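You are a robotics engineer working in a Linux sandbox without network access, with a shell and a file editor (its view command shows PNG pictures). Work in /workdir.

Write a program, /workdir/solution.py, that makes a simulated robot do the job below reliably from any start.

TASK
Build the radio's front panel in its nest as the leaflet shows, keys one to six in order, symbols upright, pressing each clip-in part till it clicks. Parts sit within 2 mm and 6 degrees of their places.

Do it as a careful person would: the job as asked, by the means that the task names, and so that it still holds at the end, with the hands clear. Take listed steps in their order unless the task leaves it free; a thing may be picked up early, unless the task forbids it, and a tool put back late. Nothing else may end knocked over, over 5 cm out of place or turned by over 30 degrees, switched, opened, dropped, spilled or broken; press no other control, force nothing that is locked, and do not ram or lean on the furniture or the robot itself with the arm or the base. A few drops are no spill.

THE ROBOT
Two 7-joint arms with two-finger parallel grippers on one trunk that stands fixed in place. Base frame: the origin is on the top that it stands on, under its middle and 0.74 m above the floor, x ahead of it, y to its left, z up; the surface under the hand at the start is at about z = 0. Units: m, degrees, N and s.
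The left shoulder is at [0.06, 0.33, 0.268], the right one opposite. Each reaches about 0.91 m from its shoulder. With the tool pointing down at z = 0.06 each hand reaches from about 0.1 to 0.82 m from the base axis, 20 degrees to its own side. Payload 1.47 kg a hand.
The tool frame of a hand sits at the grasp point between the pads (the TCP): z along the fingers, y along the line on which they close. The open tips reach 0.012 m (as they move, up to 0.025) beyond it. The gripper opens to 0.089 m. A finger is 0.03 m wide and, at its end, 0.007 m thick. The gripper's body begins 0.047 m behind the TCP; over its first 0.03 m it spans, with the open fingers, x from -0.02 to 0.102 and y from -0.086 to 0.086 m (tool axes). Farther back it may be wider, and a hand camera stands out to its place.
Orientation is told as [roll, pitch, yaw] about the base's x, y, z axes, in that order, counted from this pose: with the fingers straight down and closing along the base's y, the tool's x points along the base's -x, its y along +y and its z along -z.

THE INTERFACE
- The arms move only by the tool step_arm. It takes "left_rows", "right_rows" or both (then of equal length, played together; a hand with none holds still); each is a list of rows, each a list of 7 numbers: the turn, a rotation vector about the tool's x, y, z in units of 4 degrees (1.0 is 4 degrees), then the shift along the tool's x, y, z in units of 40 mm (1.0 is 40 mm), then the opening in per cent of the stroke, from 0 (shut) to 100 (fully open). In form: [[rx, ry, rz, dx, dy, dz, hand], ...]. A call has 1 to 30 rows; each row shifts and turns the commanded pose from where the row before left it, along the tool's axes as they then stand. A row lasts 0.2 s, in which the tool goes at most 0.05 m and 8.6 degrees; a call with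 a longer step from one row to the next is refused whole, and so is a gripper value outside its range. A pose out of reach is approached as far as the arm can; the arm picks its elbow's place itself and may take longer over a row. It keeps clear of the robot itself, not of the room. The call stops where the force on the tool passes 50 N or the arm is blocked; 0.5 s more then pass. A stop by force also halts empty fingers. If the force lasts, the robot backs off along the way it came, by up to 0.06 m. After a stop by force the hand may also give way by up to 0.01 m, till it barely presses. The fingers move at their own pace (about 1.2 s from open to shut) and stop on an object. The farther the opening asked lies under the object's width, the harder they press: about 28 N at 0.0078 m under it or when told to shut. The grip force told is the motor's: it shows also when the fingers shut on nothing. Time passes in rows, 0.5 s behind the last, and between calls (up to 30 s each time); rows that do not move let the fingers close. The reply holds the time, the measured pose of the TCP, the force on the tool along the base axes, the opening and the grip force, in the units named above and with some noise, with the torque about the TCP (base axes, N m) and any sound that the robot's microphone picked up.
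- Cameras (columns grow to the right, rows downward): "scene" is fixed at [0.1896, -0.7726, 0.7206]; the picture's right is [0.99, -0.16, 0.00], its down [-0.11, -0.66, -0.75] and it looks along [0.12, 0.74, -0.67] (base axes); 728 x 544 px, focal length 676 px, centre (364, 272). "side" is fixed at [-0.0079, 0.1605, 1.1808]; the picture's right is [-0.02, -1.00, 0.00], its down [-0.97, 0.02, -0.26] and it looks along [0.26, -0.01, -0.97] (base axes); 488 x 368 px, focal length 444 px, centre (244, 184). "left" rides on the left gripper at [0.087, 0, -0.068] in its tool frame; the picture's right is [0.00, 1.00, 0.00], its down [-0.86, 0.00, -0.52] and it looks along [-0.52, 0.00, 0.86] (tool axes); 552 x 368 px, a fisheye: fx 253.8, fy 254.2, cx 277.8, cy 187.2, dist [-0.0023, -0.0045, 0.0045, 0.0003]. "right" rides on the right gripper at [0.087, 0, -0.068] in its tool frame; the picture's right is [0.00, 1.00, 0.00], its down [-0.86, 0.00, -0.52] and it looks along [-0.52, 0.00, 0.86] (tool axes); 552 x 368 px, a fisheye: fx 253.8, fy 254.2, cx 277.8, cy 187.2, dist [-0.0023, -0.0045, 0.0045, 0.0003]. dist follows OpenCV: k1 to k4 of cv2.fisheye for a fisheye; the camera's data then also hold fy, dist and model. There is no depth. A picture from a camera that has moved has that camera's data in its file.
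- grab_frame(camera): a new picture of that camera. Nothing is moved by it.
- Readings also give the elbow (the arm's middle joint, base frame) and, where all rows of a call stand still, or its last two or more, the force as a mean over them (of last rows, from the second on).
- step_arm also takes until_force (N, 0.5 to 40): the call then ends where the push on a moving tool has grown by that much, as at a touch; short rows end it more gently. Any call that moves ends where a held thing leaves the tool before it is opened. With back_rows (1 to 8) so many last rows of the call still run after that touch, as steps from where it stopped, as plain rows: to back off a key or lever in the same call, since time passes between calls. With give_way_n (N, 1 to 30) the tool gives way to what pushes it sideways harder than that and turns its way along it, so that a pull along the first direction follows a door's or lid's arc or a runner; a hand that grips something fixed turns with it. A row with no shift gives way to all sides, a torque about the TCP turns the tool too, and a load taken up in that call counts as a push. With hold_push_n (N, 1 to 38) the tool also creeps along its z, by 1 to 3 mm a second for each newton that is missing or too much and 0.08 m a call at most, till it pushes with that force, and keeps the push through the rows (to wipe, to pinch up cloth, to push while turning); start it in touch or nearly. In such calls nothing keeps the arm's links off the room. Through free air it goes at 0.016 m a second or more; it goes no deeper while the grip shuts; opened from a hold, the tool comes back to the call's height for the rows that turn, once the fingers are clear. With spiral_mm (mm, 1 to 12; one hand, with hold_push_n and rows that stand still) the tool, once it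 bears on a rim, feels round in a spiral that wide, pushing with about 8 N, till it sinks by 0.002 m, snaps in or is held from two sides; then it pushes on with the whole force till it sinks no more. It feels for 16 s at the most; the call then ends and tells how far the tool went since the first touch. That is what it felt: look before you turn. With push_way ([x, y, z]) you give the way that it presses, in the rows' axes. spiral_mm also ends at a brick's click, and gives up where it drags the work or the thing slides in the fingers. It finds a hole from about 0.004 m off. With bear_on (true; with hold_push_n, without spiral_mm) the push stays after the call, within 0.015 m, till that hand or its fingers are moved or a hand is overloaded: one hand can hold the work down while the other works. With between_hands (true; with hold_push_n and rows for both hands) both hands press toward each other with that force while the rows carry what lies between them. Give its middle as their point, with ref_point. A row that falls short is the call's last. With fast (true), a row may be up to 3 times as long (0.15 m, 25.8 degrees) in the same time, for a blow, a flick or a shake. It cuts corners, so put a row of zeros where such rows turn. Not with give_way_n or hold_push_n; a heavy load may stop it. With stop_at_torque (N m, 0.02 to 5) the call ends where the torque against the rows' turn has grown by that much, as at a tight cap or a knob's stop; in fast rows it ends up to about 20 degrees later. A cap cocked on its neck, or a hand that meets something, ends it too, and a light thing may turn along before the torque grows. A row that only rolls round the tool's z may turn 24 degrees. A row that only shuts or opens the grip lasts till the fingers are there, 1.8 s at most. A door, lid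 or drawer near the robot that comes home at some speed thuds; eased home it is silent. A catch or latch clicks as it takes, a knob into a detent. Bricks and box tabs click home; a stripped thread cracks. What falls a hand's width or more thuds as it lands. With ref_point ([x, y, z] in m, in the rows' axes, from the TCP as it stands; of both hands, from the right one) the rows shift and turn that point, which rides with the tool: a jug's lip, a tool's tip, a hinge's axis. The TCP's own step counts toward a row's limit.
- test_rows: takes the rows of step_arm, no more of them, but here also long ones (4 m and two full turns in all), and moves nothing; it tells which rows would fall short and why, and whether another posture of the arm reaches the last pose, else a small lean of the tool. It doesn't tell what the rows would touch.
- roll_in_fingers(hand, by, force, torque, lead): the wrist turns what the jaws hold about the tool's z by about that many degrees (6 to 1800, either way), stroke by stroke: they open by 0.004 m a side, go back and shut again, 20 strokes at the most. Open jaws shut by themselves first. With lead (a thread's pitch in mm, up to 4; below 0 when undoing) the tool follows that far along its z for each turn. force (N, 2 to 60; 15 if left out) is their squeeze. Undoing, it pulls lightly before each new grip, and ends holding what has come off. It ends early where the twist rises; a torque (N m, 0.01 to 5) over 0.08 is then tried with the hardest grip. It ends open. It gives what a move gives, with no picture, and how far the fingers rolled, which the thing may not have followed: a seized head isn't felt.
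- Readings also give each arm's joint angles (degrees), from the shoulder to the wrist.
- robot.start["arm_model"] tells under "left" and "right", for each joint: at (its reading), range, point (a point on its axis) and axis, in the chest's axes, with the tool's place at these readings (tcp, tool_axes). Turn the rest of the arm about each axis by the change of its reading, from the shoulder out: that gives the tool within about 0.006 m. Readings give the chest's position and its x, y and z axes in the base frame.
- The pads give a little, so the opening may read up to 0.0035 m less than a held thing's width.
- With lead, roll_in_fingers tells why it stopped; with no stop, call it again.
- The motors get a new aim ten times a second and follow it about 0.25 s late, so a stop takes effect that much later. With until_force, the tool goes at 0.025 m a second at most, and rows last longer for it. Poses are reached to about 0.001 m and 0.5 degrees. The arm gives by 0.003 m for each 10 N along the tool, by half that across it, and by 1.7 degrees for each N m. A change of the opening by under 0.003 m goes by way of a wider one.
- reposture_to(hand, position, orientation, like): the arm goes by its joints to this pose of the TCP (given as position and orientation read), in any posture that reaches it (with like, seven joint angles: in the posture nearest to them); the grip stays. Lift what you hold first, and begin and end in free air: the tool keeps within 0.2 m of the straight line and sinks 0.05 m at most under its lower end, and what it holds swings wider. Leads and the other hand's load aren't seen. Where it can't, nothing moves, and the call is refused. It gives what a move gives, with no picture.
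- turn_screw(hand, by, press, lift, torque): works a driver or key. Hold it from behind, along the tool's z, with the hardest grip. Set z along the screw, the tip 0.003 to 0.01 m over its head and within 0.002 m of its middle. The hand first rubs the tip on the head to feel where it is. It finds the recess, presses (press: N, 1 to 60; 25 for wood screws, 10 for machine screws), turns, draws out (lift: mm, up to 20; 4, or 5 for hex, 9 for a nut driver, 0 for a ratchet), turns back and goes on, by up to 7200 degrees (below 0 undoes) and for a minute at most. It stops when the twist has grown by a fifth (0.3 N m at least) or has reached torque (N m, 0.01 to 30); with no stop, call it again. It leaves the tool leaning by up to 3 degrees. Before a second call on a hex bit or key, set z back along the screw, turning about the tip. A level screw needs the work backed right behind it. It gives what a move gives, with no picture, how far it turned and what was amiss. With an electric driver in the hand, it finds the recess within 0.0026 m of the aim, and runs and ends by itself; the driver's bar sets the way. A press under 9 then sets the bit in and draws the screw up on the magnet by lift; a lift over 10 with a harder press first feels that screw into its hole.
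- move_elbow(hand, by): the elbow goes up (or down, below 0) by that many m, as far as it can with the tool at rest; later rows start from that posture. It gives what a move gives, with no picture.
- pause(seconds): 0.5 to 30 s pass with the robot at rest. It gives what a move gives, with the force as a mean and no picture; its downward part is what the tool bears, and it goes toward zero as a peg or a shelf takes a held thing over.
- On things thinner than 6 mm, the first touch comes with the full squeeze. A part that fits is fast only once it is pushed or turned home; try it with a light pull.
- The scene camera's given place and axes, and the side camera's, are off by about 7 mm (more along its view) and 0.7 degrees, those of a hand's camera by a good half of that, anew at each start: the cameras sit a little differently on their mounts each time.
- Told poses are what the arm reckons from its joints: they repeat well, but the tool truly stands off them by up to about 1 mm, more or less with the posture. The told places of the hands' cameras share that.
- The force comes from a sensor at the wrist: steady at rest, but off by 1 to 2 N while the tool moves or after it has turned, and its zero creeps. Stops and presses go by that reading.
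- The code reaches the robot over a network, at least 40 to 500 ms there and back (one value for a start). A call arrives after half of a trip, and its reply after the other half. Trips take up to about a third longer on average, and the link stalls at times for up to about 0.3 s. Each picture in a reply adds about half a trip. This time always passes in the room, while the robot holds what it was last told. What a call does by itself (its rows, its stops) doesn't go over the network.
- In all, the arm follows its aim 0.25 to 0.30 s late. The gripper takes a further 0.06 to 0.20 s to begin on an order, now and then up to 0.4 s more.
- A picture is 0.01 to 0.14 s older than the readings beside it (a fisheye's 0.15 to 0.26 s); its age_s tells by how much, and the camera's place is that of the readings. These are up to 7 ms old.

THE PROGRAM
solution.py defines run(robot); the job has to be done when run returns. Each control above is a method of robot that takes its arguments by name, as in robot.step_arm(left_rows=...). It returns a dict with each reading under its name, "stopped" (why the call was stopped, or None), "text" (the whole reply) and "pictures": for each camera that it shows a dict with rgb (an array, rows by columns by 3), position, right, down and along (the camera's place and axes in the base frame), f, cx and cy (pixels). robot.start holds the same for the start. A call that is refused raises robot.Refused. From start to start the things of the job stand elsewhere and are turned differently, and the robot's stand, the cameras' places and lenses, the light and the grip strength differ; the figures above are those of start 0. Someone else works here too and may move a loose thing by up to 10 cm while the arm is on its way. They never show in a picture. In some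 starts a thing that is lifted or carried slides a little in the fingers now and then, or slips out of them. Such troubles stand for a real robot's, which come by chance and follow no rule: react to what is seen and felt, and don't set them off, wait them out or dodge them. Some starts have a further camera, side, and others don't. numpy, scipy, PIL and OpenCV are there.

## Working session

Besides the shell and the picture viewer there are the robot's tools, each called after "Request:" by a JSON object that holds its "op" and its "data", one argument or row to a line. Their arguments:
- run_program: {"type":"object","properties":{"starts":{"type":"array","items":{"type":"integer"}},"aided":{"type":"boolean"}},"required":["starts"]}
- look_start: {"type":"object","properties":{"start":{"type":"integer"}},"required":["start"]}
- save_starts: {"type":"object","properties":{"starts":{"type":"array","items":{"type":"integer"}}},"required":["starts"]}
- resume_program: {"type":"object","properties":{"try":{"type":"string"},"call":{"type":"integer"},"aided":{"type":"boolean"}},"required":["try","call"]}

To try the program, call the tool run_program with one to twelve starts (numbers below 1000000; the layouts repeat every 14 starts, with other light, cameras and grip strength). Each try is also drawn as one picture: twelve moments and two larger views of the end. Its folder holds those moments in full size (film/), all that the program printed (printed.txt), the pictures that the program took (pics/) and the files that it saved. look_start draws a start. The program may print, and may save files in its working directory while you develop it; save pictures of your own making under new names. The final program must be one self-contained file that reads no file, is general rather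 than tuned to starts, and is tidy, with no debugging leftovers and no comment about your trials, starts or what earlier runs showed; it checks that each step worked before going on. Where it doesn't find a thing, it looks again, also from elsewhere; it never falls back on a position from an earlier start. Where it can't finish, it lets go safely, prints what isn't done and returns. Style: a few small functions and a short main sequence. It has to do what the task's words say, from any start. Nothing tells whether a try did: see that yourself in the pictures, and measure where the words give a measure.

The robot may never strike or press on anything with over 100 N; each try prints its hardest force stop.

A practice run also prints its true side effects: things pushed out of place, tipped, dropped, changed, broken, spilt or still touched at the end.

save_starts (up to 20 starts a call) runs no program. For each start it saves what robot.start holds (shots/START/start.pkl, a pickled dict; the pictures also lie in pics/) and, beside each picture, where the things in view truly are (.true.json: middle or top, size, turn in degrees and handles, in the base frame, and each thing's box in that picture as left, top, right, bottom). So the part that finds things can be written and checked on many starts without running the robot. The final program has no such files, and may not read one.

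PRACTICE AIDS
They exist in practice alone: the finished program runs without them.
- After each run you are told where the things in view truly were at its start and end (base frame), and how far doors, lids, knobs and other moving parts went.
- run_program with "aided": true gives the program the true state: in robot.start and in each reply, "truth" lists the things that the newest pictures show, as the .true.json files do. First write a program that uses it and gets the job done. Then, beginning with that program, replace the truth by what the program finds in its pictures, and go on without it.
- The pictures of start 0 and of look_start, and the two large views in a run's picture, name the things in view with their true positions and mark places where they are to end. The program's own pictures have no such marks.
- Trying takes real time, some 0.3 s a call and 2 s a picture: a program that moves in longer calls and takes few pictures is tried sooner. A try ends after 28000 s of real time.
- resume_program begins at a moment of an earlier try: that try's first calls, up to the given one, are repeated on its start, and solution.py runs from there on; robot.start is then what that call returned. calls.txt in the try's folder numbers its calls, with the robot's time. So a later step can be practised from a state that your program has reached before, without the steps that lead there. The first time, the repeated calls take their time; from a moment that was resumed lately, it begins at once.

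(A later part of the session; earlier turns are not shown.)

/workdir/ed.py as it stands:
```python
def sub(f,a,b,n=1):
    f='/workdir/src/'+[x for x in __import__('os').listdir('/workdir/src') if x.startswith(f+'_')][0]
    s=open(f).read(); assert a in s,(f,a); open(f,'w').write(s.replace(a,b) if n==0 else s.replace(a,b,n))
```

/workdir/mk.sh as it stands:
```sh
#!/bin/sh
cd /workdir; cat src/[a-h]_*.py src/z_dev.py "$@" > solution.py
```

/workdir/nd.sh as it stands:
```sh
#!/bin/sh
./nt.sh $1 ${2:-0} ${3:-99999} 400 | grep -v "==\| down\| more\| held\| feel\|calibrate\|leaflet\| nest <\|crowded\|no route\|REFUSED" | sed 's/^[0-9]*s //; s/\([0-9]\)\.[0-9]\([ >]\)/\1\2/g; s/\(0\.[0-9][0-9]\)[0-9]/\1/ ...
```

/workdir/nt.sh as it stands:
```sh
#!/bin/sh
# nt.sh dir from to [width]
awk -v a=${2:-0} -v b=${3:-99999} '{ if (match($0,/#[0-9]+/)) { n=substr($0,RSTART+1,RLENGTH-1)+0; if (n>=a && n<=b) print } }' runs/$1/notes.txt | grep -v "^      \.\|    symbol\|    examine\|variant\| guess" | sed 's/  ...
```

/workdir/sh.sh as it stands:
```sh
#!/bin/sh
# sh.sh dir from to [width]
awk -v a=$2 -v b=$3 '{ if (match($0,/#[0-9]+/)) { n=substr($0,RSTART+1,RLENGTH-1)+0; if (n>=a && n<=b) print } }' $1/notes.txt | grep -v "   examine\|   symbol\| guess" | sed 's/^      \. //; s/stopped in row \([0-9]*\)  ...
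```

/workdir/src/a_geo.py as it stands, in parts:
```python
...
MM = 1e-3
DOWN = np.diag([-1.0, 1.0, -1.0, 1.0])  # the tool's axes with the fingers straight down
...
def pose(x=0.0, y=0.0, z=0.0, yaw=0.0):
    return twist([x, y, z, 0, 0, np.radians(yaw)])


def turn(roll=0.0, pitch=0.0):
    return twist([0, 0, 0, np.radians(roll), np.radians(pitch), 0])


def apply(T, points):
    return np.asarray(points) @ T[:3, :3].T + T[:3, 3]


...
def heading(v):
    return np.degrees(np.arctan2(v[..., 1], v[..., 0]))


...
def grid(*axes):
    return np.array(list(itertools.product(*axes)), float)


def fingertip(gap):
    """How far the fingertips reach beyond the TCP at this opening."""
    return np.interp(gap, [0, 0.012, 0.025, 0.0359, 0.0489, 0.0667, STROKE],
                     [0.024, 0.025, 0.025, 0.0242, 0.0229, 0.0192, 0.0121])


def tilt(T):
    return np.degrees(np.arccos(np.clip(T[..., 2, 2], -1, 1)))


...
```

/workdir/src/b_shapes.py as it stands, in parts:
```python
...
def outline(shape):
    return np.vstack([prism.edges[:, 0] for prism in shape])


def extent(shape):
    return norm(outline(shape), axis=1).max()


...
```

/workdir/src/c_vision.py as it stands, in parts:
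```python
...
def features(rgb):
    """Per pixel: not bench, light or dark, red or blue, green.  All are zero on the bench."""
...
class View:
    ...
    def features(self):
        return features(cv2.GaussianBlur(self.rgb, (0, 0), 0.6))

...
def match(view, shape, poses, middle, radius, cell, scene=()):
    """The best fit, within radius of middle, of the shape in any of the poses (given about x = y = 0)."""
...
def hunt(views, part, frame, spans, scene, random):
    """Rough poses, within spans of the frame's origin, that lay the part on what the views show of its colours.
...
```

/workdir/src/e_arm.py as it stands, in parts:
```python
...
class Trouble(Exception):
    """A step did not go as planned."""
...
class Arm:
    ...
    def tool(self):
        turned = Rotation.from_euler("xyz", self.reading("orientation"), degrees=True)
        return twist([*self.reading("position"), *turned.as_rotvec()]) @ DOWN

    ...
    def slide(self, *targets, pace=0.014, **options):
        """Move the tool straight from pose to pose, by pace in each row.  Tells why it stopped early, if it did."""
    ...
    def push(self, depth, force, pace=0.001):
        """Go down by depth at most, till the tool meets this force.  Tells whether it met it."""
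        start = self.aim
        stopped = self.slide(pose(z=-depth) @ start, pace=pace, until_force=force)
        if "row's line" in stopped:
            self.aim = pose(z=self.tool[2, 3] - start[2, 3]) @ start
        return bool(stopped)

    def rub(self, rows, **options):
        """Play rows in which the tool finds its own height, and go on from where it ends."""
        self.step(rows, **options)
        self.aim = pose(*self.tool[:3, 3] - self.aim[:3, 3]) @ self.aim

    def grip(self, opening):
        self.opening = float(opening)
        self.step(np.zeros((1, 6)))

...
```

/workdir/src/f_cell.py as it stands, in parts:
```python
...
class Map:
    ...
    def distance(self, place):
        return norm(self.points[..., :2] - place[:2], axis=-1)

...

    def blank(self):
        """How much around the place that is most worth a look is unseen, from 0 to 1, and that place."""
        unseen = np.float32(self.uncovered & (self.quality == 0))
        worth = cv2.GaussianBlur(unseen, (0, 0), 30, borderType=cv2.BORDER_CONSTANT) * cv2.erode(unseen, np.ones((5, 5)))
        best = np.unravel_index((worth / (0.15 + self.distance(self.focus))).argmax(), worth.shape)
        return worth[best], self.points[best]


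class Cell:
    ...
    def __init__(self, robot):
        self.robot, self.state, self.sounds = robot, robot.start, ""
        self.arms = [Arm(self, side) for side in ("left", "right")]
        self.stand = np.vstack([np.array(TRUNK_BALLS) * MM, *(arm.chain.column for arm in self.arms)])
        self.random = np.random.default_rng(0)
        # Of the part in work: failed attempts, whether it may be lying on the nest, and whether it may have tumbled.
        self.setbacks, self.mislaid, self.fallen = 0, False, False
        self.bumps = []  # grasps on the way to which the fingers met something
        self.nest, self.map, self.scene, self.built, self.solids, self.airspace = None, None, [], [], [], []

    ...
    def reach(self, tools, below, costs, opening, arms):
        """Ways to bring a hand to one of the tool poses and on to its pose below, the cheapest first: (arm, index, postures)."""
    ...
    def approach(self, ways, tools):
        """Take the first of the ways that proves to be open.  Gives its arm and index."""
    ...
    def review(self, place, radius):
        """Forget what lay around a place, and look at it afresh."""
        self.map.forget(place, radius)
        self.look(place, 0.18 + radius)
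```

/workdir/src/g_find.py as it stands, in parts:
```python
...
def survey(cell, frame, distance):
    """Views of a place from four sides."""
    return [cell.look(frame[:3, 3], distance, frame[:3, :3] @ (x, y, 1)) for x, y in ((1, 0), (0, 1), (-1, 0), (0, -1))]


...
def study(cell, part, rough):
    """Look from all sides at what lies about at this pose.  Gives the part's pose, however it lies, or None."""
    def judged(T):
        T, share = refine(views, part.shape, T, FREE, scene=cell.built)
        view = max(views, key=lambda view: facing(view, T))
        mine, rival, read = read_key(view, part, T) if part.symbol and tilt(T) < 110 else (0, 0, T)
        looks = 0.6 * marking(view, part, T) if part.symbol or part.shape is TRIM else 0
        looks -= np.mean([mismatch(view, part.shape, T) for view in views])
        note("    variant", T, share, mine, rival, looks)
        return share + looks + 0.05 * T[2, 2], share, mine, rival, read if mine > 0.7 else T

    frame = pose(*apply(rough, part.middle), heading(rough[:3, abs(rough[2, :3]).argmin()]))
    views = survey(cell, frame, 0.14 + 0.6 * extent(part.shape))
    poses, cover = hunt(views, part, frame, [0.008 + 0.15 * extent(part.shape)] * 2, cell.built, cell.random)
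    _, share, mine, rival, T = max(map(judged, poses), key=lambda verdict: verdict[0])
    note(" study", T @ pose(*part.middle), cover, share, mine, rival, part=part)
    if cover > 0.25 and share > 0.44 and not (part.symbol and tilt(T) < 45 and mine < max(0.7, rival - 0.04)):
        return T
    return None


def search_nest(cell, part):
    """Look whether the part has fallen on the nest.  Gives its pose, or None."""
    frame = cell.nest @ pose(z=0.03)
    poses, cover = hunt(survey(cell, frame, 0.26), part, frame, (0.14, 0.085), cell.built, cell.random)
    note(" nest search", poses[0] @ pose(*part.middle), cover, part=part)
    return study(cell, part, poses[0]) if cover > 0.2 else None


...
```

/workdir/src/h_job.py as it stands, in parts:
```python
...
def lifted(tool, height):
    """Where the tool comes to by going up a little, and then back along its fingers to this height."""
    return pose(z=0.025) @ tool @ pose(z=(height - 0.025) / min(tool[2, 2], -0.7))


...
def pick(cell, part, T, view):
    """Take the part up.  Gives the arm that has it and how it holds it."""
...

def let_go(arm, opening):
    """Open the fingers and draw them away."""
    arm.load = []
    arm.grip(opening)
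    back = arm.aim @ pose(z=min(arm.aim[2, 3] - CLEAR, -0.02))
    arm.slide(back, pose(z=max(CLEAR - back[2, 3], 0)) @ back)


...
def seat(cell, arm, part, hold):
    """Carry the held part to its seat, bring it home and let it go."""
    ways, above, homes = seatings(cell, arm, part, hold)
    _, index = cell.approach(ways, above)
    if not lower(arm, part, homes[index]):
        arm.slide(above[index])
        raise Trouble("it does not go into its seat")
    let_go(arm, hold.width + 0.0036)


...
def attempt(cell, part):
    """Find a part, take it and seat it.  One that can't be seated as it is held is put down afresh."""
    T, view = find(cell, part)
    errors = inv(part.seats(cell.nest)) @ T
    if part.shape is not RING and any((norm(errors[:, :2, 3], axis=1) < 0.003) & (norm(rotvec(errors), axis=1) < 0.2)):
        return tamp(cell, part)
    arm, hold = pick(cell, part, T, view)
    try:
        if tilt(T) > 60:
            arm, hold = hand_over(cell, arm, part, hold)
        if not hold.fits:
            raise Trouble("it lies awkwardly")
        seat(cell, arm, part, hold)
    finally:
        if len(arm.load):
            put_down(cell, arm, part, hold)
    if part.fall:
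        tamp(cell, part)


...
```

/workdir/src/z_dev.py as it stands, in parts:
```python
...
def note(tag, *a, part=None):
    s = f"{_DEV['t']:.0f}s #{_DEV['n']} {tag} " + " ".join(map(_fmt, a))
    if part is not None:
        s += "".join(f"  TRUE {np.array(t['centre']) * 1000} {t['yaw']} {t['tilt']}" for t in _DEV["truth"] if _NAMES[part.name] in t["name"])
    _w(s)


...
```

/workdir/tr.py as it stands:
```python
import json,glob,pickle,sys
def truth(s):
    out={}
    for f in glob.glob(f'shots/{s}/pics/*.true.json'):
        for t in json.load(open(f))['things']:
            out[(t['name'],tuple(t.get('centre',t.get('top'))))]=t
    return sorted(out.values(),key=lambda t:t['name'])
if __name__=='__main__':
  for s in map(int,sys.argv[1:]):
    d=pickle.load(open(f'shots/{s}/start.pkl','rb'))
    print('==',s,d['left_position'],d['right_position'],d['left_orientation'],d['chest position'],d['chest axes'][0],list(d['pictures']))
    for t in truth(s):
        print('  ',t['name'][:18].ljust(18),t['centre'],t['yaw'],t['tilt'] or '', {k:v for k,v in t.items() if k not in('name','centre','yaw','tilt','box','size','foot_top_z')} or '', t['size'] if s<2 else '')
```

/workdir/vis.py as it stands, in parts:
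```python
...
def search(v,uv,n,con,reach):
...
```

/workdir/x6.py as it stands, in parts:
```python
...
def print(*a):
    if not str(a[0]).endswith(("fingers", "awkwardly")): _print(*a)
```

```bash
cd /workdir && cat mock.py
```

```text
"kinematic mock robot rendering my own shapes; catches plain bugs"
import sys,glob,pickle,os,time
for _f in sorted(glob.glob('/workdir/src/[a-z]_*.py')): exec(compile(open(_f).read(),_f,'exec'))
from tr import truth
class Mock:
    class Refused(Exception): pass
    def __init__(s,n):
        s.start=pickle.load(open(f'/workdir/shots/{n}/start.pkl','rb')); s.d={k:v for k,v in s.start.items() if k!='pictures'}
        s.ch={k:Chain(s.start,k) for k in('left','right')}; s.T={k:s.ch[k].poses(np.array(s.d[k+'_joint angles']))[0] for k in s.ch}
        s.N=pose(0.295,-0.17,0,-45) if n%14 in(1,6,8,13) else pose(0.287,0.17,0,-90)
        s.fixed=[(NEST,s.N),([Prism(rect(420,305,0,152.5),-0.1,0,WHITE)],s.N@pose(0.03,0.265)@LEAFLET_LEAN)]; s.things=[]; s.held=None
        for t in truth(n):
            p=next(p for p in PARTS if _NAMES[p.name] in t['name']); sh=list(p.shape)
            if p.symbol:
                for st in p.symbol:
                    st=np.reshape(st,(-1,2))/10
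                    for a,b in zip(st,st[1:]):
                        u=(b-a)/norm(b-a)*.7; v=u[::-1]*[-1,1]; sh.append(Prism(np.array([a-u/2-v,b+u/2-v,b+u/2+v,a-u/2+v]),19,19.05,WHITE))
            s.things.append([sh,pose(*t['centre'][:2],0.01 if p.shape is GUIDE else 0,t['yaw']),p])
    def rep(s,k,**x):
        s.d=dict(s.d); T=s.T[k]; s.d[k+'_position']=T[:3,3].tolist(); s.d[k+'_orientation']=np.round(Rotation.from_matrix((T@DOWN)[:3,:3]).as_euler('xyz',degrees=True),1).tolist(); s.d.update(stopped=None,heard=None); s.d.update(x)
        if s.held and s.held[0]==k: s.held[1][1]=T@s.held[2]
        return s.d
    def pause(s,seconds): s.d['t']+=seconds; return s.rep('left')
    def reposture_to(s,hand,position,orientation,like):
        T=twist([*position,*Rotation.from_euler('xyz',orientation,degrees=True).as_rotvec()])@DOWN; q,ok=s.ch[hand].solve(T[None],np.array(like)); s.T[hand]=T
        s.d['t']=round(s.d['t']+1+abs(q[0]-s.d[hand+'_joint angles']).max()/45,1); return s.rep(hand,**{hand+'_joint angles':q[0].tolist()})
    def step_arm(s,left_rows=None,right_rows=None,**o):
        k='left' if left_rows else 'right'; x={}
        for r in left_rows or right_rows:
            assert norm(r[3:6])*.04<=.05 and norm(r[:3])*4<=8.6,r
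            s.T[k]=s.T[k]@twist([*np.multiply(r[3:6],.04),*np.radians(np.multiply(r[:3],4))]); s.rep(k); s.d['t']=round(s.d['t']+.2,1)
            if s.held and 'until_force' in o:
                p=s.held[1][2]; L=inv(s.N)@s.held[1][1]
                if L[2,3]<((p.seat[2]+p.fall)*MM if abs(L[0,3])<.12 and abs(L[1,3])<.07 else 0): x=dict(stopped="row's line",heard='snap'); break
            if not s.held and 'until_force' in o and r[6]==0 and s.T[k][2,3]<.0489: x=dict(stopped="row's line"); break
        g=r[6]/100*STROKE
        if s.held and s.held[0]==k and g>s.held[1][2].across*MM: s.held=None
        for t in s.things:
            if not s.held and g<t[2].across*MM<s.d[k+'_finger_gap'] and norm(apply(s.T[k],(0,0,.025))-t[1][:3,3])<.026: s.held=(k,t,inv(s.T[k])@t[1])
        x[k+'_finger_gap']=s.held[1][2].across*MM if s.held and s.held[0]==k else g
        x[k+'_joint angles']=s.ch[k].solve(s.T[k][None],np.array(s.d[k+'_joint angles']))[0][0].tolist()
        return s.rep(k,**x)
    def grab_frame(s,camera):
        p=dict(s.start['pictures'][camera]); v=View.__new__(View); v.focal=np.array([p['f'],p['fy']]); v.centre=np.array([p['cx'],p['cy']])-.4; v.bend=np.r_[p['dist'][::-1],1]; v.tool=s.T[camera]; v.mount=CAMERA
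        px=np.stack(np.meshgrid(np.arange(552),np.arange(368)),-1).reshape(-1,2); R=v.rays(px)@v.camera[:3,:3].T; col=np.tile(BENCH,(len(R),1)); dep=np.full(len(R),np.inf)
        for sh,T in s.fixed+[t[:2] for t in s.things]:
            c=T[:3,3]-v.eye; m=np.flatnonzero(norm(np.cross(R,c),axis=1)<extent(sh)); d,cc=trace([(sh,T)],v.eye,R[m]); b=d<dep[m]; dep[m[b]]=d[b]; col[m[b]]=np.nan_to_num(cc[b],nan=110)
        p['rgb']=np.uint8(cv2.GaussianBlur(col.reshape(368,552,3),(0,0),0.6)); return dict(pictures={camera:p})
if __name__=='__main__':
    m=Mock(int(sys.argv[1])); os.makedirs('/tmp/mock'+sys.argv[1],exist_ok=True); os.chdir('/tmp/mock'+sys.argv[1])
    import cProfile,pstats; cProfile.run('run(m)','prof'); pstats.Stats('prof',stream=open('prof.txt','w')).sort_stats('cumtime').print_stats('workdir',40)
```

```bash
cd /workdir && python3 - <<'E'
s=open('mock.py').read()
s=s.replace("sorted(glob.glob('/workdir/src/[a-z]_*.py')):","sorted(glob.glob('/workdir/src/[a-z]_*.py'))+sys.argv[2:]:")
s=s.replace("if s.held and s.held[0]==k and g>s.held[1][2].across*MM: s.held=None","""if s.held and s.held[0]==k and g>s.held[1][2].across*MM:
            t=s.held[1]; s.held=None
            if t[1][2,3]>0.055: t[1]=pose(0.01,0.01)@t[3]""")
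s=s.replace("t['yaw']),p])","t['yaw']),p]); s.things[-1].append(s.things[-1][1])")
open('mock.py','w').write(s)
E
timeout 570 python3 mock.py 0 /workdir/x6.py 2>&1 | tail -8; grep -c DROP /tmp/mock0/notes.txt
```

```text
dev: robot time 595.2 real 313 cpu 311 MB 478
5
```

```bash
cd /workdir && sed -i 's/480000/580000/' src/z_dev.py && ./mk.sh x6.py
```

```text
(no output)
```

Request:
{"op": "run_program", "data": {
  "starts": [211,213,215,216,220,222],
  "aided": true
}}

```text
start 211: the program ran to its end; ended at 1297 s after 661 calls; force stops 0; side effects: none; picture: runs/028_start211/film.png
truly, at the start (base frame, m): white light guide middle [0.616, -0.361, 0.012], turned -58.0 degrees; silver knob ring middle [-0.065, -0.116, 0.004], turned 173.0 degrees; silver knob ring middle [0.085, -0.146, 0.004], turned 110.0 degrees; display middle [0.709, -0.264, 0.007], turned 179.0 degrees; number one key middle [0.389, -0.352, 0.01], turned -96.0 degrees; number two key middle [0.426, -0.12, 0.01], turned -76.0 degrees; number three key middle [0.537, -0.275, 0.01], turned -133.0 degrees; number four key middle [0.353, -0.388, 0.01], turned -72.0 degrees; number five key middle [0.42, -0.291, 0.01], turned 37.0 degrees; number six key middle [0.547, -0.23, 0.01], turned -40.0 degrees; red power key middle [0.347, -0.455, 0.01], turned -30.0 degrees; blue eject key middle [0.511, -0.491, 0.01], turned -45.0 degrees; black bezel middle [0.188, 0.206, 0.009], turned 20.0 degrees; silver slot trim middle [0.171, -0.307, 0.006], turned -54.0 degrees; black fascia knob middle [0.479, -0.537, 0.01], turned 165.0 degrees; black fascia knob middle [0.269, -0.392, 0.01], turned -12.0 degrees
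truly, at the end (base frame, m): white light guide middle [0.306, -0.16, 0.022], turned -45.0 degrees; silver knob ring middle [0.205, -0.126, 0.038], turned 62.0 degrees; silver knob ring middle [0.341, -0.262, 0.038], turned 135.0 degrees; display middle [0.306, -0.16, 0.031], turned -45.0 degrees; number one key middle [0.223, -0.165, 0.03], turned -45.0 degrees; number two key middle [0.239, -0.181, 0.03], turned -45.0 degrees; number three key middle [0.255, -0.197, 0.03], turned -45.0 degrees; number four key middle [0.27, -0.212, 0.03], turned -45.0 degrees; number five key middle [0.286, -0.228, 0.03], turned -45.0 degrees; number six key middle [0.301, -0.243, 0.03], turned -45.0 degrees; red power key middle [0.244, -0.093, 0.03], turned -45.0 degrees; blue eject key middle [0.374, -0.223, 0.03], turned -45.0 degrees; black bezel middle [0.295, -0.172, 0.037], turned -45.0 degrees; silver slot trim middle [0.332, -0.134, 0.04], turned -45.0 degrees; black fascia knob middle [0.204, -0.127, 0.048], turned -110.0 degrees; black fascia knob middle [0.34, -0.262, 0.048], turned 36.0 degrees
key 1: the fingers met something
dev: robot time 1296.5 real 1854 cpu 265 MB 393

start 213: the program ran to its end; ended at 469 s after 283 calls; force stops 0; side effects: none; picture: runs/028_start213/film.png
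truly, at the start (base frame, m): white light guide middle [0.371, -0.213, 0.012], turned -91.0 degrees; silver knob ring middle [0.215, 0.478, 0.004], turned 162.0 degrees; silver knob ring middle [0.233, 0.619, 0.004], turned -136.0 degrees; display middle [0.436, 0.058, 0.007], turned -94.0 degrees; number one key middle [0.135, -0.053, 0.01], turned 68.0 degrees; number two key middle [0.329, -0.027, 0.01], turned -99.0 degrees; number three key middle [0.307, -0.153, 0.01], turned 89.0 degrees; number four key middle [0.224, -0.057, 0.01], turned -96.0 degrees; number five key middle [0.144, -0.145, 0.01], turned -84.0 degrees; number six key middle [0.327, -0.095, 0.01], turned -64.0 degrees; red power key middle [0.259, -0.118, 0.01], turned -60.0 degrees; blue eject key middle [0.386, -0.048, 0.01], turned -49.0 degrees; black bezel middle [0.405, 0.502, 0.009], turned -93.0 degrees; silver slot trim middle [0.15, 0.259, 0.006], turned -76.0 degrees; black fascia knob middle [0.374, -0.113, 0.01], turned -27.0 degrees; black fascia knob middle [0.494, -0.121, 0.01], turned 104.0 degrees
truly, at the end (base frame, m): white light guide middle [0.385, 0.126, 0.009], turned -90.0 degrees; silver knob ring middle [0.215, 0.478, 0.004], turned 162.0 degrees; silver knob ring middle [0.233, 0.619, 0.004], turned -136.0 degrees; display middle [0.436, 0.058, 0.007], turned -94.0 degrees; number one key middle [0.135, -0.053, 0.01], turned 68.0 degrees; number two key middle [0.329, -0.027, 0.01], turned -99.0 degrees; number three key middle [0.307, -0.153, 0.01], turned 89.0 degrees; number four key middle [0.224, -0.057, 0.01], turned -96.0 degrees; number five key middle [0.144, -0.145, 0.01], turned -84.0 degrees; number six key middle [0.327, -0.095, 0.01],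 turned -64.0 degrees; red power key middle [0.259, -0.118, 0.01], turned -60.0 degrees; blue eject key middle [0.386, -0.048, 0.01], turned -49.0 degrees; black bezel middle [0.405, 0.502, 0.009], turned -93.0 degrees; silver slot trim middle [0.15, 0.259, 0.006], turned -76.0 degrees; black fascia knob middle [0.374, -0.113, 0.01], turned -27.0 degrees; black fascia knob middle [0.494, -0.121, 0.01], turned 104.0 degrees
the light guide could not be fitted
dev: robot time 469.4 real 687 cpu 110 MB 398

start 215: the program ran to its end; ended at 2338 s after 1235 calls; force stops 0; side effects: none; picture: runs/028_start215/film.png
truly, at the start (base frame, m): white light guide middle [0.394, -0.193, 0.012], turned -91.0 degrees; silver knob ring middle [0.14, 0.263, 0.004], turned -141.0 degrees; silver knob ring middle [0.242, 0.541, 0.004], turned -147.0 degrees; display middle [0.382, -0.075, 0.007], turned 89.0 degrees; number one key middle [0.4, 0.046, 0.01], turned -94.0 degrees; number two key middle [0.219, -0.033, 0.01], turned -84.0 degrees; number three key middle [0.194, -0.12, 0.01], turned -110.0 degrees; number four key middle [0.161, 0.119, 0.01], turned -89.0 degrees; number five key middle [0.235, -0.132, 0.01], turned -95.0 degrees; number six key middle [0.259, -0.019, 0.01], turned -103.0 degrees; red power key middle [0.305, -0.096, 0.01], turned -93.0 degrees; blue eject key middle [0.26, -0.229, 0.01], turned -71.0 degrees; black bezel middle [0.451, 0.414, 0.009], turned 7.0 degrees; silver slot trim middle [0.284, 0.692, 0.006], turned 132.0 degrees; black fascia knob middle [0.244, -0.296, 0.01], turned 149.0 degrees; black fascia knob middle [0.512, -0.277, 0.01], turned 121.0 degrees
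truly, at the end (base frame, m): white light guide middle [0.303, 0.17, 0.022], turned -90.0 degrees; silver knob ring middle [0.255, 0.074, 0.038], turned 169.0 degrees; silver knob ring middle [0.255, 0.266, 0.038], turned -176.0 degrees; display middle [0.303, 0.17, 0.031], turned -90.0 degrees; number one key middle [0.241, 0.225, 0.03], turned -90.0 degrees; number two key middle [0.241, 0.203, 0.03], turned -90.0 degrees; number three key middle [0.241, 0.181, 0.03], turned -90.0 degrees; number four key middle [0.241, 0.159, 0.03], turned -90.0 degrees; number five key middle [0.241, 0.137, 0.03], turned -90.0 degrees; number six key middle [0.241, 0.115, 0.03], turned -90.0 degrees; red power key middle [0.307, 0.262, 0.03], turned -90.0 degrees; blue eject key middle [0.307, 0.078, 0.03], turned -90.0 degrees; black bezel middle [0.287, 0.17, 0.037], turned -90.0 degrees; silver slot trim middle [0.34, 0.17, 0.04], turned 90.0 degrees; black fascia knob middle [0.255, 0.074, 0.048], turned -94.0 degrees; black fascia knob middle [0.255, 0.266, 0.048], turned 101.0 degrees
solution.py:1283: UserWarning: Gimbal lock detected. Setting third angle to zero since it is not possible to uniquely determine all angles.
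  note(" hover", now @ pose(*part.middle), share, arm.side, hold.tool @ DOWN, hold.cost, hold.fits, part=part)
left ring: it does not go into its seat
left ring: it does not go into its seat
left ring: it does not go into its seat
left ring: it does not go into its seat
dev: robot time 2337.7 real 3235 cpu 583 MB 426

start 216: the program ran to its end; ended at 2304 s after 1151 calls; force stops 0; side effects: none; picture: runs/028_start216/film.png
truly, at the start (base frame, m): white light guide middle [0.609, -0.3, 0.007], turned -21.0 degrees; silver knob ring middle [0.44, -0.047, 0.004], turned -89.0 degrees; silver knob ring middle [0.112, -0.234, 0.004], turned 83.0 degrees; display middle [0.331, -0.471, 0.007], turned 33.0 degrees; number one key middle [0.517, -0.262, 0.01], turned -121.0 degrees; number two key middle [0.425, -0.35, 0.01], turned -33.0 degrees; number three key middle [0.478, -0.272, 0.01], turned -30.0 degrees; number four key middle [0.254, -0.339, 0.01], turned 36.0 degrees; number five key middle [0.387, -0.408, 0.01], turned -76.0 degrees; number six key middle [0.539, -0.213, 0.01], turned -10.0 degrees; red power key middle [0.568, -0.443, 0.01], turned -24.0 degrees; blue eject key middle [0.458, -0.472, 0.01], turned -61.0 degrees; black bezel middle [0.155, 0.124, 0.009], turned -66.0 degrees; silver slot trim middle [-0.056, -0.095, 0.006], turned 96.0 degrees; black fascia knob middle [0.233, -0.286, 0.01], turned 106.0 degrees; black fascia knob middle [0.551, -0.53, 0.01], turned -168.0 degrees
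truly, at the end (base frame, m): white light guide middle [0.306, -0.16, 0.022], turned -45.0 degrees; silver knob ring middle [0.205, -0.127, 0.038], turned -80.0 degrees; silver knob ring middle [1.101, -0.936, 0.007], turned 11.0 degrees; display middle [0.306, -0.16, 0.031], turned -45.0 degrees; number one key middle [0.223, -0.165, 0.03], turned -45.0 degrees; number two key middle [0.239, -0.181, 0.03], turned -45.0 degrees; number three key middle [0.255, -0.197, 0.03], turned -45.0 degrees; number four key middle [0.27, -0.212, 0.03], turned -45.0 degrees; number five key middle [0.286, -0.228, 0.03], turned -45.0 degrees; number six key middle [0.301, -0.243, 0.03], turned -45.0 degrees; red power key middle [0.244, -0.093, 0.03], turned -45.0 degrees; blue eject key middle [0.374, -0.223, 0.03], turned -45.0 degrees; black bezel middle [0.295, -0.172, 0.037], turned -45.0 degrees; silver slot trim middle [0.332, -0.134, 0.04], turned 135.0 degrees; black fascia knob middle [0.204, -0.127, 0.048], turned 134.0 degrees; black fascia knob middle [0.34, -0.262, 0.048], turned -122.0 degrees
right ring: it is not to be seen
right ring: it is not to be seen
right ring: it is not to be seen
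right ring: it is not to be seen
right ring: it is not to be seen
right ring: it is not to be seen
the right ring could not be fitted
dev: robot time 2304.1 real 3140 cpu 532 MB 398

start 220: the program ran to its end; ended at 1609 s after 849 calls; force stops 0; side effects: none; picture: runs/028_start220/film.png
truly, at the start (base frame, m): white light guide middle [0.364, -0.189, 0.012], turned -90.0 degrees; silver knob ring middle [0.196, 0.613, 0.004], turned 1.0 degrees; silver knob ring middle [0.167, 0.327, 0.004], turned 166.0 degrees; display middle [0.422, -0.01, 0.007], turned -111.0 degrees; number one key middle [0.163, -0.057, 0.01], turned 96.0 degrees; number two key middle [0.415, 0.078, 0.01], turned -93.0 degrees; number three key middle [0.355, -0.019, 0.01], turned -86.0 degrees; number four key middle [0.32, -0.004, 0.01], turned -74.0 degrees; number five key middle [0.209, -0.12, 0.01], turned -138.0 degrees; number six key middle [0.329, -0.085, 0.01], turned -70.0 degrees; red power key middle [0.256, -0.145, 0.01], turned -70.0 degrees; blue eject key middle [0.202, -0.18, 0.01], turned -90.0 degrees; black bezel middle [0.363, 0.444, 0.009], turned -169.0 degrees; silver slot trim middle [0.341, 0.655, 0.006], turned -126.0 degrees; black fascia knob middle [0.502, -0.125, 0.01], turned -22.0 degrees; black fascia knob middle [0.104, 0.015, 0.01], turned 176.0 degrees
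truly, at the end (base frame, m): white light guide middle [0.303, 0.17, 0.022], turned -90.0 degrees; silver knob ring middle [0.255, 0.074, 0.038], turned 99.0 degrees; silver knob ring middle [0.255, 0.266, 0.038], turned 168.0 degrees; display middle [0.303, 0.17, 0.031], turned -90.0 degrees; number one key middle [0.241, 0.225, 0.03], turned -90.0 degrees; number two key middle [0.241, 0.203, 0.03], turned -89.0 degrees; number three key middle [0.241, 0.181, 0.03], turned -90.0 degrees; number four key middle [0.241, 0.159, 0.03], turned -90.0 degrees; number five key middle [0.241, 0.137, 0.03], turned -90.0 degrees; number six key middle [0.241, 0.115, 0.03], turned -90.0 degrees; red power key middle [0.307, 0.262, 0.03], turned -90.0 degrees; blue eject key middle [0.307, 0.078, 0.03], turned -90.0 degrees; black bezel middle [0.287, 0.17, 0.037], turned -90.0 degrees; silver slot trim middle [0.34, 0.17, 0.04], turned 90.0 degrees; black fascia knob middle [0.255, 0.074, 0.048], turned 30.0 degrees; black fascia knob middle [0.255, 0.266, 0.048], turned 166.0 degrees
solution.py:1283: UserWarning: Gimbal lock detected. Setting third angle to zero since it is not possible to uniquely determine all angles.
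  note(" hover", now @ pose(*part.middle), share, arm.side, hold.tool @ DOWN, hold.cost, hold.fits, part=part)
slot trim: it has been moved
slot trim: it has been moved
right knob: it is not to be seen
right knob: it is not to be seen
dev: robot time 1608.5 real 2205 cpu 340 MB 373

start 222: the program ran to its end; ended at 1937 s after 1004 calls; force stops 0; side effects: none; picture: runs/028_start222/film.png
truly, at the start (base frame, m): white light guide middle [0.377, -0.184, 0.012], turned -94.0 degrees; silver knob ring middle [0.419, 0.208, 0.004], turned -74.0 degrees; silver knob ring middle [0.221, 0.624, 0.004], turned -122.0 degrees; display middle [0.115, 0.205, 0.007], turned -122.0 degrees; number one key middle [0.375, -0.027, 0.01], turned -73.0 degrees; number two key middle [0.423, 0.046, 0.01], turned -113.0 degrees; number three key middle [0.223, -0.138, 0.01], turned 62.0 degrees; number four key middle [0.161, 0.083, 0.01], turned -66.0 degrees; number five key middle [0.369, -0.094, 0.01], turned -107.0 degrees; number six key middle [0.309, -0.117, 0.01], turned -64.0 degrees; red power key middle [0.295, -0.165, 0.01], turned -77.0 degrees; blue eject key middle [0.209, -0.085, 0.01], turned 107.0 degrees; black bezel middle [0.392, 0.472, 0.009], turned -92.0 degrees; silver slot trim middle [0.189, 0.431, 0.006], turned 12.0 degrees; black fascia knob middle [0.417, -0.076, 0.01], turned -120.0 degrees; black fascia knob middle [0.156, -0.143, 0.01], turned -125.0 degrees
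truly, at the end (base frame, m): white light guide middle [0.303, 0.17, 0.022], turned -90.0 degrees; silver knob ring middle [0.255, 0.266, 0.038], turned -54.0 degrees; silver knob ring middle [0.255, 0.074, 0.038], turned 157.0 degrees; display middle [0.303, 0.17, 0.031], turned -90.0 degrees; number one key middle [0.241, 0.225, 0.03], turned -89.0 degrees; number two key middle [0.241, 0.203, 0.03], turned -90.0 degrees; number three key middle [0.241, 0.181, 0.03], turned -91.0 degrees; number four key middle [0.241, 0.159, 0.03], turned -90.0 degrees; number five key middle [0.241, 0.137, 0.03], turned -90.0 degrees; number six key middle [0.241, 0.115, 0.03], turned -90.0 degrees; red power key middle [0.307, 0.262, 0.03], turned -90.0 degrees; blue eject key middle [0.307, 0.078, 0.03], turned -90.0 degrees; black bezel middle [0.287, 0.17, 0.037], turned -90.0 degrees; silver slot trim middle [0.34, 0.17, 0.04], turned 90.0 degrees; black fascia knob middle [0.255, 0.074, 0.048], turned -83.0 degrees; black fascia knob middle [0.255, 0.266, 0.048], turned -114.0 degrees
dev: robot time 1937.0 real 2678 cpu 432 MB 411
```

```bash
cd /workdir && cat > dr.py <<'E'
import sys,glob,re
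for d in sorted(glob.glob(f'runs/{sys.argv[1]}_*')):
    cur=None; out=[]
    for l in open(d+'/notes.txt'):
        m=re.match(r'(\d+)s #(\d+) (.*)',l)
        if not m: continue
        t,n,s=int(m[1]),int(m[2]),m[3]
        if s.startswith('== '):
            name=s[3:].strip()
            if not cur or cur['name']!=name: cur=dict(name=name,t0=t,n0=n,tr=[],first=None); out.append(cur)
        if cur: cur['t1']=t; cur['n1']=n
        if s.startswith('TROUBLE'):
            w={'fingers':'F','awkwardly':'A','something':'M','moved':'V','seat':'S','seen':'N','there':'W','way':'X'}.get((s.split('TRUE')[0].split() or ['?'])[-1],'?')
            tl=re.findall(r'\] \S+ (\d+)',s)
            cur['tr'].append(w+'/'.join(tl))
    print(d[5:], '; '.join(f"{c['name']} #{c['n0']}-{c['n1']} {c['t1']-c['t0']}s {' '.join(c['tr'])}" for c in out if c['tr']))
E
python3 dr.py 028
```

```text
028_start211 key 1 #122-248 247s F90 M90 A0; slot trim #398-507 219s A0 F0 A0; left ring #507-564 100s F8/0; right ring #564-626 117s F0/0
028_start213 light guide #35-283 415s F19 F19 F19 F19 F19 F19 F19 F19 F19 F19 F19 F19
028_start215 light guide #35-121 164s F0; display #121-230 245s F0 A0; key 3 #269-394 236s F90 A90 A0; key 6 #431-630 384s F90 A90 A90 A90 A0; eject key #648-745 184s F90 A0; slot trim #764-823 118s F0; left ring #823-1104 524s F0/0 S0/0 S0/0 S0/0 S0/0; right ring #1104-1161 92s F0/0; left knob #1161-1215 96s F0/0
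028_start216 display #104-206 208s F180 A0; power key #317-418 193s F0 F0; eject key #418-474 112s F0; slot trim #491-611 248s A0 F180 A0; right ring #628-1076 880s F0/90 N0/0 N0/0 N0/0 N0/0 N0/0 N0/0 F0/0 F0/0 F0/0 F0/0 F0/0
028_start220 key 6 #182-284 197s F90 A0; power key #284-412 234s F90 A90 A0; slot trim #448-489 82s V0 V0; left ring #489-549 115s F0/0; right ring #549-606 107s F0/0; left knob #606-665 107s F0/0; right knob #665-840 344s F0/0 N0/0 N0/0
028_start222 key 3 #146-255 208s F90 A0; key 4 #255-411 307s F0 F90 A0; key 5 #411-565 302s F90 A90 A0; eject key #604-696 168s F90 A0; slot trim #715-841 259s F90 A0; left ring #841-901 115s F0/0; left knob #924-985 109s F0/0
```

```bash
cd /workdir && ./sh.sh runs/028_start213 62 110 170 | grep -v "variant\|paus\|repo " | sed 's/  */ /g'; echo; ./nd.sh 028_start215 835 1104 150 | grep -v "nest search"
```

```text
106s #62 DROP 0.727 0.188 <135.1 80.5 102.9 | 179.8 0.0 0.5>
#63 107.7 step r [321.4 137.4 102.5] [0.1, 0.1, 90.1] F[-0.3, 0.0, -0.4] g51.8/0.1 
#64 109.0 step r [321. 137.6 102.7] [0.1, 0.0, 90.2] F[0.2, -0.1, -0.2] g67.2/0.0 
109s #64 TROUBLE it is not in the fingers TRUE [385. 126. 9.] -90.0 19
109s #64 == light guide 
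131s #78 nest search <371.5 127.4 19.7 | 111.0 0.2 -91.7> 0.661 TRUE [385. 126. 9.] -90.0 19
152s #90 study <383.2 126.5 8.4 | -17.8 0.1 -89.4> 0.751 0.618 0 0 TRUE [385. 126. 9.] -90.0 19
#96 162.7 step r [382.2 126.4 124.4] [-0.2, 0.1, -89.5] F[0.2, -0.4, 0.1] g54.1/0.1 
164s #98 hover <382.9 125.8 8.4 | -17.8 0.1 -89.5> 0.960 right <-0.0 -0.2 52.0 | -0.0 0.0 0.0> 156.053 True TRUE [385. 126. 9.] -90.0 19
#99 165.3 step r [381.7 125.5 77.4] [-0.2, 0.1, -89.5] F[0.4, 0.0, 0.0] g54.1/0.0 
#100 167.8 step r [381.4 125.3 51.8] [-0.2, 0.1, -89.5] F[0.0, -0.1, 0.0] g54.1/0.0 
#101 169.0 step r [381.3 125.4 51.8] [-0.2, 0.1, -89.5] F[-0.2, 0.1, 0.1] g40.0/0.2 
#102 170.8 step r [381.9 125.5 124.1] [-0.2, 0.1, -89.5] F[-0.3, 0.3, 0.2] g40.0/0.1 
#103 172.0 step r [382. 125.6 124.2] [-0.1, 0.1, -89.5] F[-0.2, 0.2, 0.1] g55.0/0.0 
172s #103 TROUBLE it is not in the fingers TRUE [385. 126. 9.] -90.0 19
172s #103 == light guide 

#835 DROP 0.85 0.15 <-132 -15 100|-179 15 22>
#837 !! it is not in the fingers T[140 263 4] -141 0 T[255 266 38] -172 0
#863 study <212 26 30|14 -81 -114> 0.71 0.22 0 0 T[140 263 4] -141 0 T[255 266 38] -172 0
#884 close <359 92 0|0 0 0> 0.00 0.09 1 0 T[140 263 4] -141 0 T[255 266 38] -172 0
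#891 close <252 -297 0|0 0 -3> 0.46 0.13 1 0 T[140 263 4] -141 0 T[255 266 38] -172 0
#894 close <215 -16 0|0 0 0> 0.00 0.06 1 0 T[140 263 4] -141 0 T[255 266 38] -172 0
#900 close <514 -275 0|0 0 1> 0.51 0.14 1 0 T[140 263 4] -141 0 T[255 266 38] -172 0
#903 close <208 244 0|0 0 0> 0.00 0.35 1 0 T[140 263 4] -141 0 T[255 266 38] -172 0
#909 close <139 263 0|0 0 -4> 0.98 0.97 1 0 T[140 263 4] -141 0 T[255 266 38] -172 0
#921 study <139 262 4|-2 -1 91> 0.79 0.88 0 0 T[140 263 4] -141 0 T[255 266 38] -172 0
#925 hover <139 263 4|-2 -1 69> 0.77 left <-1 -1 29 | 0 -30 54> 37.600 True T[140 263 4] -141 0 T[255 266 38] -172 0
#942 !! it does not go into its seat T[131 153 4] -129 0 T[255 266 38] -172 0
#945 close <131 152 0|0 0 4> 0.94 0.96 1 0 T[131 153 4] -129 0 T[255 266 38] -172 0
#957 study <131 152 4|-1 0 -74> 0.81 0.66 0 0 T[131 153 4] -129 0 T[255 266 38] -172 0
#967 hover <130 152 4|-1 0 -75> 0.84 right <0 0 25 | 0 0 -126> 19.087 True T[131 153 4] -129 0 T[255 266 38] -172 0
#984 !! it does not go into its seat T[417 -29 4] 163 0 T[255 266 38] -172 0
#987 close <417 -28 0|0 0 -4> 0.95 0.96 1 0 T[417 -29 4] 163 0 T[255 266 38] -172 0
#999 study <417 -28 4|-2 0 -15> 0.66 0.73 0 0 T[417 -29 4] 163 0 T[255 266 38] -172 0
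#1003 hover <417 -28 4|-2 0 -19> 0.78 right <-0 0 25 | 0 0 -36> 0.06 True T[417 -29 4] 163 0 T[255 266 38] -172 0
#1020 !! it does not go into its seat T[309 -65 4] 129 0 T[255 266 38] -172 0
#1023 close <309 -65 0|0 0 -2> 0.95 0.96 1 0 T[309 -65 4] 129 0 T[255 266 38] -172 0
#1035 study <308 -64 4|-1 0 5> 0.64 0.72 0 0 T[309 -65 4] 129 0 T[255 266 38] -172 0
#1039 hover <308 -64 4|-1 0 2> 0.96 right <-0 0 25 | 0 0 18> 0.08 True T[309 -65 4] 129 0 T[255 266 38] -172 0
#1057 !! it does not go into its seat T[417 -29 4] 105 0 T[255 266 38] -172 0
#1084 study <255 266 38|-2 -0 -14> 0.76 0.77 0 0 T[417 -29 4] 105 0 T[255 266 38] -172 0
#1094 hover <255 265 38|-2 -0 -13> 0.94 right <-0 0 25 | 0 0 -108> 0.00 True T[417 -29 4] 105 0 T[255 266 38] -172 0
#1104 done T[417 -29 4] 105 0 T[255 266 38] -176 0
```

```bash
cd /workdir && ./nd.sh 028_start220 448 489 150; echo; ./nd.sh 028_start220 675 840 120; echo; ./nd.sh 028_start216 1040 1076 120; ./nd.sh 028_start215 440 630 140 | grep -v close
```

```text
#448 done T[287 170 37] -90 0
#454 close <344 660 0|0 0 53> 0.85 0.88 1 0 T[341 655 6] -126 0
#458 hover <340 656 6|0 0 53> 0.66 left <-0 0 31 | 0 0 180> 0.00 True T[341 655 6] -126 0
#461 !! it has been moved T[341 655 6] -126 0
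#464 close <344 660 0|0 0 53> 0.87 0.71 1 0 T[341 655 6] -126 0
#468 hover <340 655 6|0 0 53> 0.76 left <0 -0 31 | 0 0 180> 0.00 True T[341 655 6] -126 0
#471 !! it has been moved T[341 655 6] -126 0
#474 close <340 654 0|0 0 53> 0.88 0.74 1 0 T[341 655 6] -126 0
#478 hover <340 655 6|0 0 53> 0.73 left <0 0 31 | 0 0 180> 0.00 True T[341 655 6] -126 0
#489 done T[340 170 40] 90 0

#675 hover <467 -10 9|0 0 7> 0.80 right <0 -0 32 | 0 0 -108> 0.00 True T[468 -10 10] -22 0 T[255 266 48] 166 0
#681 DROP 0.37 0.20 <133 103 105|-179 0 -172>
#683 !! it is not in the fingers T[329 64 44] 0 0 T[255 266 48] 166 0
#697 nest search <329 66 43|4 4 -29> 0.19 T[329 64 44] 0 0 T[255 266 48] 166 0
#726 !! it is not to be seen T[329 64 44] 0 0 T[255 266 48] 166 0
#738 nest search <328 66 43|176 -4 139> 0.24 T[329 64 44] 0 0 T[255 266 48] 166 0
#750 study <330 67 43|86 1 -161> 0.24 0.40 0 0 T[329 64 44] 0 0 T[255 266 48] 166 0
#797 !! it is not to be seen T[329 64 44] 0 0 T[255 266 48] 166 0
#810 nest search <329 66 43|3 -3 52> 0.24 T[329 64 44] 0 0 T[255 266 48] 166 0
#822 study <329 64 43|-1 -1 -77> 0.26 0.73 0 0 T[329 64 44] 0 0 T[255 266 48] 166 0
#830 hover <329 63 43|-1 -1 -101> 0.83 left <-0 0 32 | 0 0 54> 0.00 True T[329 64 44] 0 0 T[255 266 48] 166 0
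#840 done T[255 74 48] 30 0 T[255 266 48] 166 0

#1070 close <230 -285 0|0 0 0> 0.47 0.01 1 0 T[ 205 -127 38] -80 0 T[1101 -936 7] 11 0
#1073 close <616 -340 0|0 0 2> 0.50 0.15 1 0 T[ 205 -127 38] -80 0 T[1101 -936 7] 11 0
#1076 close <617 -378 0|0 0 -0> 0.50 0.17 1 0 T[ 205 -127 38] -80 0 T[1101 -936 7] 11 0
#1076 !! it is not to be seen T[ 205 -127 38] -80 0 T[1101 -936 7] 11 0
#1076 !! skip fingers T[ 205 -127 38] -80 0 T[1101 -936 7] 11 0
#1076 !! skip fingers T[ 205 -127 38] -80 0 T[1101 -936 7] 11 0
#1076 !! skip fingers T[ 205 -127 38] -80 0 T[1101 -936 7] 11 0
#1076 !! skip fingers T[ 205 -127 38] -80 0 T[1101 -936 7] 11 0
#1076 !! skip fingers T[ 205 -127 38] -80 0 T[1101 -936 7] 11 0
#443 DROP 0.57 0.20 <114 -32 113|179 -0 174>
#445 !! it is not in the fingers T[146 97 7] 37 90
#458 nest search <371 308 40|-160 -78 -100> 0.35 T[146 97 7] 37 90
#470 study <360 300 48|87 1 8> -0.25 0.33 0.38 0.53 T[146 97 7] 37 90
#486 study <147 97 5|-90 -2 36> 0.61 0.63 0.70 0.62 T[146 97 7] 37 90
#490 hover <146 96 5|-90 -2 37> 0.92 left <0 -20 9 | 90 90 0> -8.549 False T[146 97 7] 37 90
#494 room -0.00 <6 0 34|0 0 0>
#502 !! it lies awkwardly T[161 -26 7] 89 90
#517 study <160 -25 7|-92 -0 85> 0.66 0.66 0.81 0.68 T[161 -26 7] 89 90
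#521 hover <160 -25 7|-92 -0 88> 0.86 left <-1 -23 9 | 90 0 15> -0.11 False T[161 -26 7] 89 90
#525 room -0.00 <0 0 34|0 0 90>
#534 !! it lies awkwardly T[164 476 7] -179 90
#549 study <164 475 7|-174 -86 -94> 0.60 0.64 0.56 0.52 T[164 476 7] -179 90
#553 hover <165 475 7|-174 -86 -95> 0.83 left <23 -7 9 | 90 0 60> 1.023 False T[164 476 7] -179 90
#557 room -0.00 <-4 0 34|0 0 180>
#565 !! it lies awkwardly T[239 403 7] -176 90
#580 study <238 404 5|-89 0 -178> 0.61 0.65 0.84 0.66 T[239 403 7] -176 90
#587 hover <238 405 5|-89 0 -176> 0.91 right <0 -24 16 | -0 60 -90> -25.878 False T[239 403 7] -176 90
#591 room -0.01 <6 0 34|0 0 0>
#600 !! it lies awkwardly T[450 155 10] -136 0
#615 study <450 154 10|-0 -0 -137> 0.68 0.88 0.92 0.74 T[450 155 10] -136 0
#619 hover <450 154 10|-0 -0 -135> 0.95 right <6 -0 34 | -0 0 -0> 0.00 True T[450 155 10] -136 0
#630 done T[241 115 30] -90 0
```

```bash
cd /workdir && grep -h "nest search" runs/028_*/notes.txt | sed 's/.*search <\([^|]*\)|[^>]*> \([0-9.-]*\) .*TRUE \(\[[^]]*\]\).*/\2/' | tr '\n' ' '; python3 - <<'E'
from ed import sub
sub('g', '''    poses, cover = hunt(survey(cell, frame, 0.26), part, frame, (0.14, 0.085), cell.built, cell.random)
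    note(" nest search", poses[0] @ pose(*part.middle), cover, part=part)
    return study(cell, part, poses[0]) if cover > 0.2 else None
''', '''    views, explained = survey(cell, frame, 0.26), list(cell.built)
    for _ in range(np.clip(cell.setbacks, 1, 3)):
        poses, cover = hunt(views, part, frame, (0.14, 0.085), explained, cell.random)
        note(" nest search", poses[0] @ pose(*part.middle), cover, part=part)
        if cover > 0.22 - 0.03 * cell.setbacks and (T := study(cell, part, min(poses, key=tilt))) is not None:
            return T
        explained.append((part.shape, poses[0]))
    return None
''')
sub('g', "max(map(judged, poses), key", "max(map(judged, [*poses, rough]), key")
sub('g', "if cover > 0.25 and share > 0.44 and", "if cover + share / 2 > 0.5 and share > 0.44 and")
sub('h', '''        arm.slide(above[index])
        raise Trouble("it does not go''', '''        arm.slide(above[index])
        cell.mislaid = True  # its twin may be in the way
        raise Trouble("it does not go''')
sub('f', '''    def blank(self):''', '''    def way_out(self, place, radius):
        """The direction that leads away from what crowds a place."""
        crowd = np.maximum(self.features[..., 0], ~self.uncovered) * np.exp(-(self.distance(place) / radius) ** 2)
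        return heading(np.sum(crowd[..., None] * (place - self.points), (0, 1)))

    def blank(self):''')
sub('h', '''def let_go(arm, opening):''', '''def drag(cell, part, T):
    """With shut fingers on its top, draw a part that can't be taken where it lies into the open."""
    top = np.r_[apply(T, part.middle)[:2], apply(T, outline(part.shape))[:, 2].max()]
    away = cell.map.way_out(top, extent(part.shape) + 0.02)
    tools = np.array([pose(*top, away + yaw) @ turn(pitch=pitch) @ pose(z=fingertip(0) + 0.01) @ DOWN
                      for yaw, pitch in grid((0, 90, 180, 270), (0, -20, 20))])
    above = np.array([lifted(tool, 0.06) for tool in tools])
    arm, index = cell.approach(cell.reach(above, tools, tilt(tools @ DOWN), 0, cell.arms), above)
    arm.grip(0)
    if not arm.slide(tools[index], pace=0.005, until_force=4) and arm.push(top[2] + 0.009, 3):
        shift = pose(yaw=away)[:3, 0] @ arm.tool[:3, :3]
        arm.rub([(0, 0, 0, *0.1 * shift)] * 10, hold_push_n=4)
    arm.slide(lifted(arm.aim, 0.07))


def let_go(arm, opening):''')
sub('h', '''    arm, hold = pick(cell, part, T, view)
''', '''    cell.sightings.append(apply(T, part.middle))
    if len(cell.sightings) > 2 and np.ptp(cell.sightings[-3:], axis=0).max() < 0.005:
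        cell.sightings.pop(-2)
        drag(cell, part, T)
        cell.review(T[:3, 3], extent(part.shape) + 0.06)
        raise Trouble("it is hemmed in")
    arm, hold = pick(cell, part, T, view)
''')
sub('f', '''        self.bumps = []  # grasps on the way to which the fingers met something
''', '''        self.sightings, self.bumps = [], []  # where parts were found, and grasps in which the fingers met something
''')
E
grep -h " study" runs/02[458]_*/notes.txt | python3 -c "
import sys,re,numpy as np
F=[];T=[]
for l in sys.stdin:
    p=np.array(re.search(r'<(.*?)\|',l)[1].split(),float); c,s=map(float,l.split('>')[1].split()[:2])
    d=min([np.linalg.norm(np.array(t.split(),float)-p) for t in re.findall(r'TRUE \[(.*?)\]',l)] or [99])
    (T if d<4 else F).append((c,s,round(d)))
print(len(T),sorted(T)[:6],sorted(T,key=lambda x:x[1])[:6]); print(len(F),sorted(F,key=lambda x:-x[1])[:14])"
```

```text
0.677 0.688 0.123 0.456 -0.020 0.661 0.671 0.670 0.668 0.666 0.668 0.112 0.094 0.733 0.355 0.006 0.076 0.741 0.647 0.116 0.095 0.548 -0.315 -0.345 -0.063 0.147 -0.015 -0.011 -0.014 -0.020 -0.021 -0.016 0.214 0.220 -0.213 -0.124 0.690 0.048 0.198 0.247 0.241 0.273 0.258 0.261 0.247 0.011 0.101 -0.226 0.775 109 [(0.248, 0.4, 4), (0.262, 0.735, 1), (0.272, 0.797, 1), (0.303, 0.839, 1), (0.36, 0.836, 0), (0.384, 0.559, 1)] [(0.248, 0.4, 4), (0.919, 0.494, 0), (0.563, 0.505, 1), (0.718, 0.542, 1), (0.913, 0.543, 1), (0.913, 0.552, 1)]
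19 [(0.206, 0.633, 129), (0.138, 0.575, 173), (0.319, 0.545, 271), (0.211, 0.509, 93), (0.307, 0.388, 217), (-0.258, 0.339, 299), (0.252, 0.335, 83), (0.519, 0.326, 25), (0.707, 0.284, 714), (-0.037, 0.277, 205), (-0.083, 0.24, 535), (0.713, 0.225, 243), (0.696, 0.22, 859), (0.728, 0.196, 738)]
```

```bash
cd /workdir && grep " study.*\(0.206 0.633\|0.138 0.575\|0.319 0.545\|0.211 0.509\|0.262 0.735\|0.272 0.797\)" runs/02[458]_*/notes.txt | cut -c6-190; ./nd.sh 028_start215 440 445 | head -3
```

```text
028_start220/notes.txt:407s #221  study <242.2 183.8 30.0 | 9.7 5.4 -89.3> 0.211 0.509 0.631 0.689  TRUE [154. 164.   7.] 96.0 90
028_start220/notes.txt:1565s #822  study <329.6 64.4 43.7 | -1.7 -1.5 -77.2> 0.262 0.735 0 0  TRUE [329.  64.  44.] 0.0 0  TRUE [255. 266.  48.] 166.0 0
028_start222/notes.txt:548s #291  study <241.6 182.1 31.5 | -3.8 -3.7 176.2> 0.138 0.575 0.406 0.900  TRUE [ 78. 129.  10.] -73.0 0
028_start222/notes.txt:648s #341  study <241.0 181.4 28.7 | 13.8 -86.6 74.2> 0.206 0.633 0.340 0.414  TRUE [177.  71.   8.] -157.0 90
028_start222/notes.txt:856s #449  study <241.9 176.8 32.1 | 2.1 -3.8 -178.5> 0.319 0.545 0.339 0.321  TRUE [459.  16.   7.] -93.0 90
028_start222/notes.txt:1612s #826  study <273.1 -62.6 6.8 | -8.2 -0.0 -179.8> 0.272 0.797 0 0  TRUE [273. -63.   6.] 0.0 0
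#443 DROP 0.57 0.20 <114 -32 113|179 -0 174>
#445 !! it is not in the fingers T[146 97 7] 37 90
```

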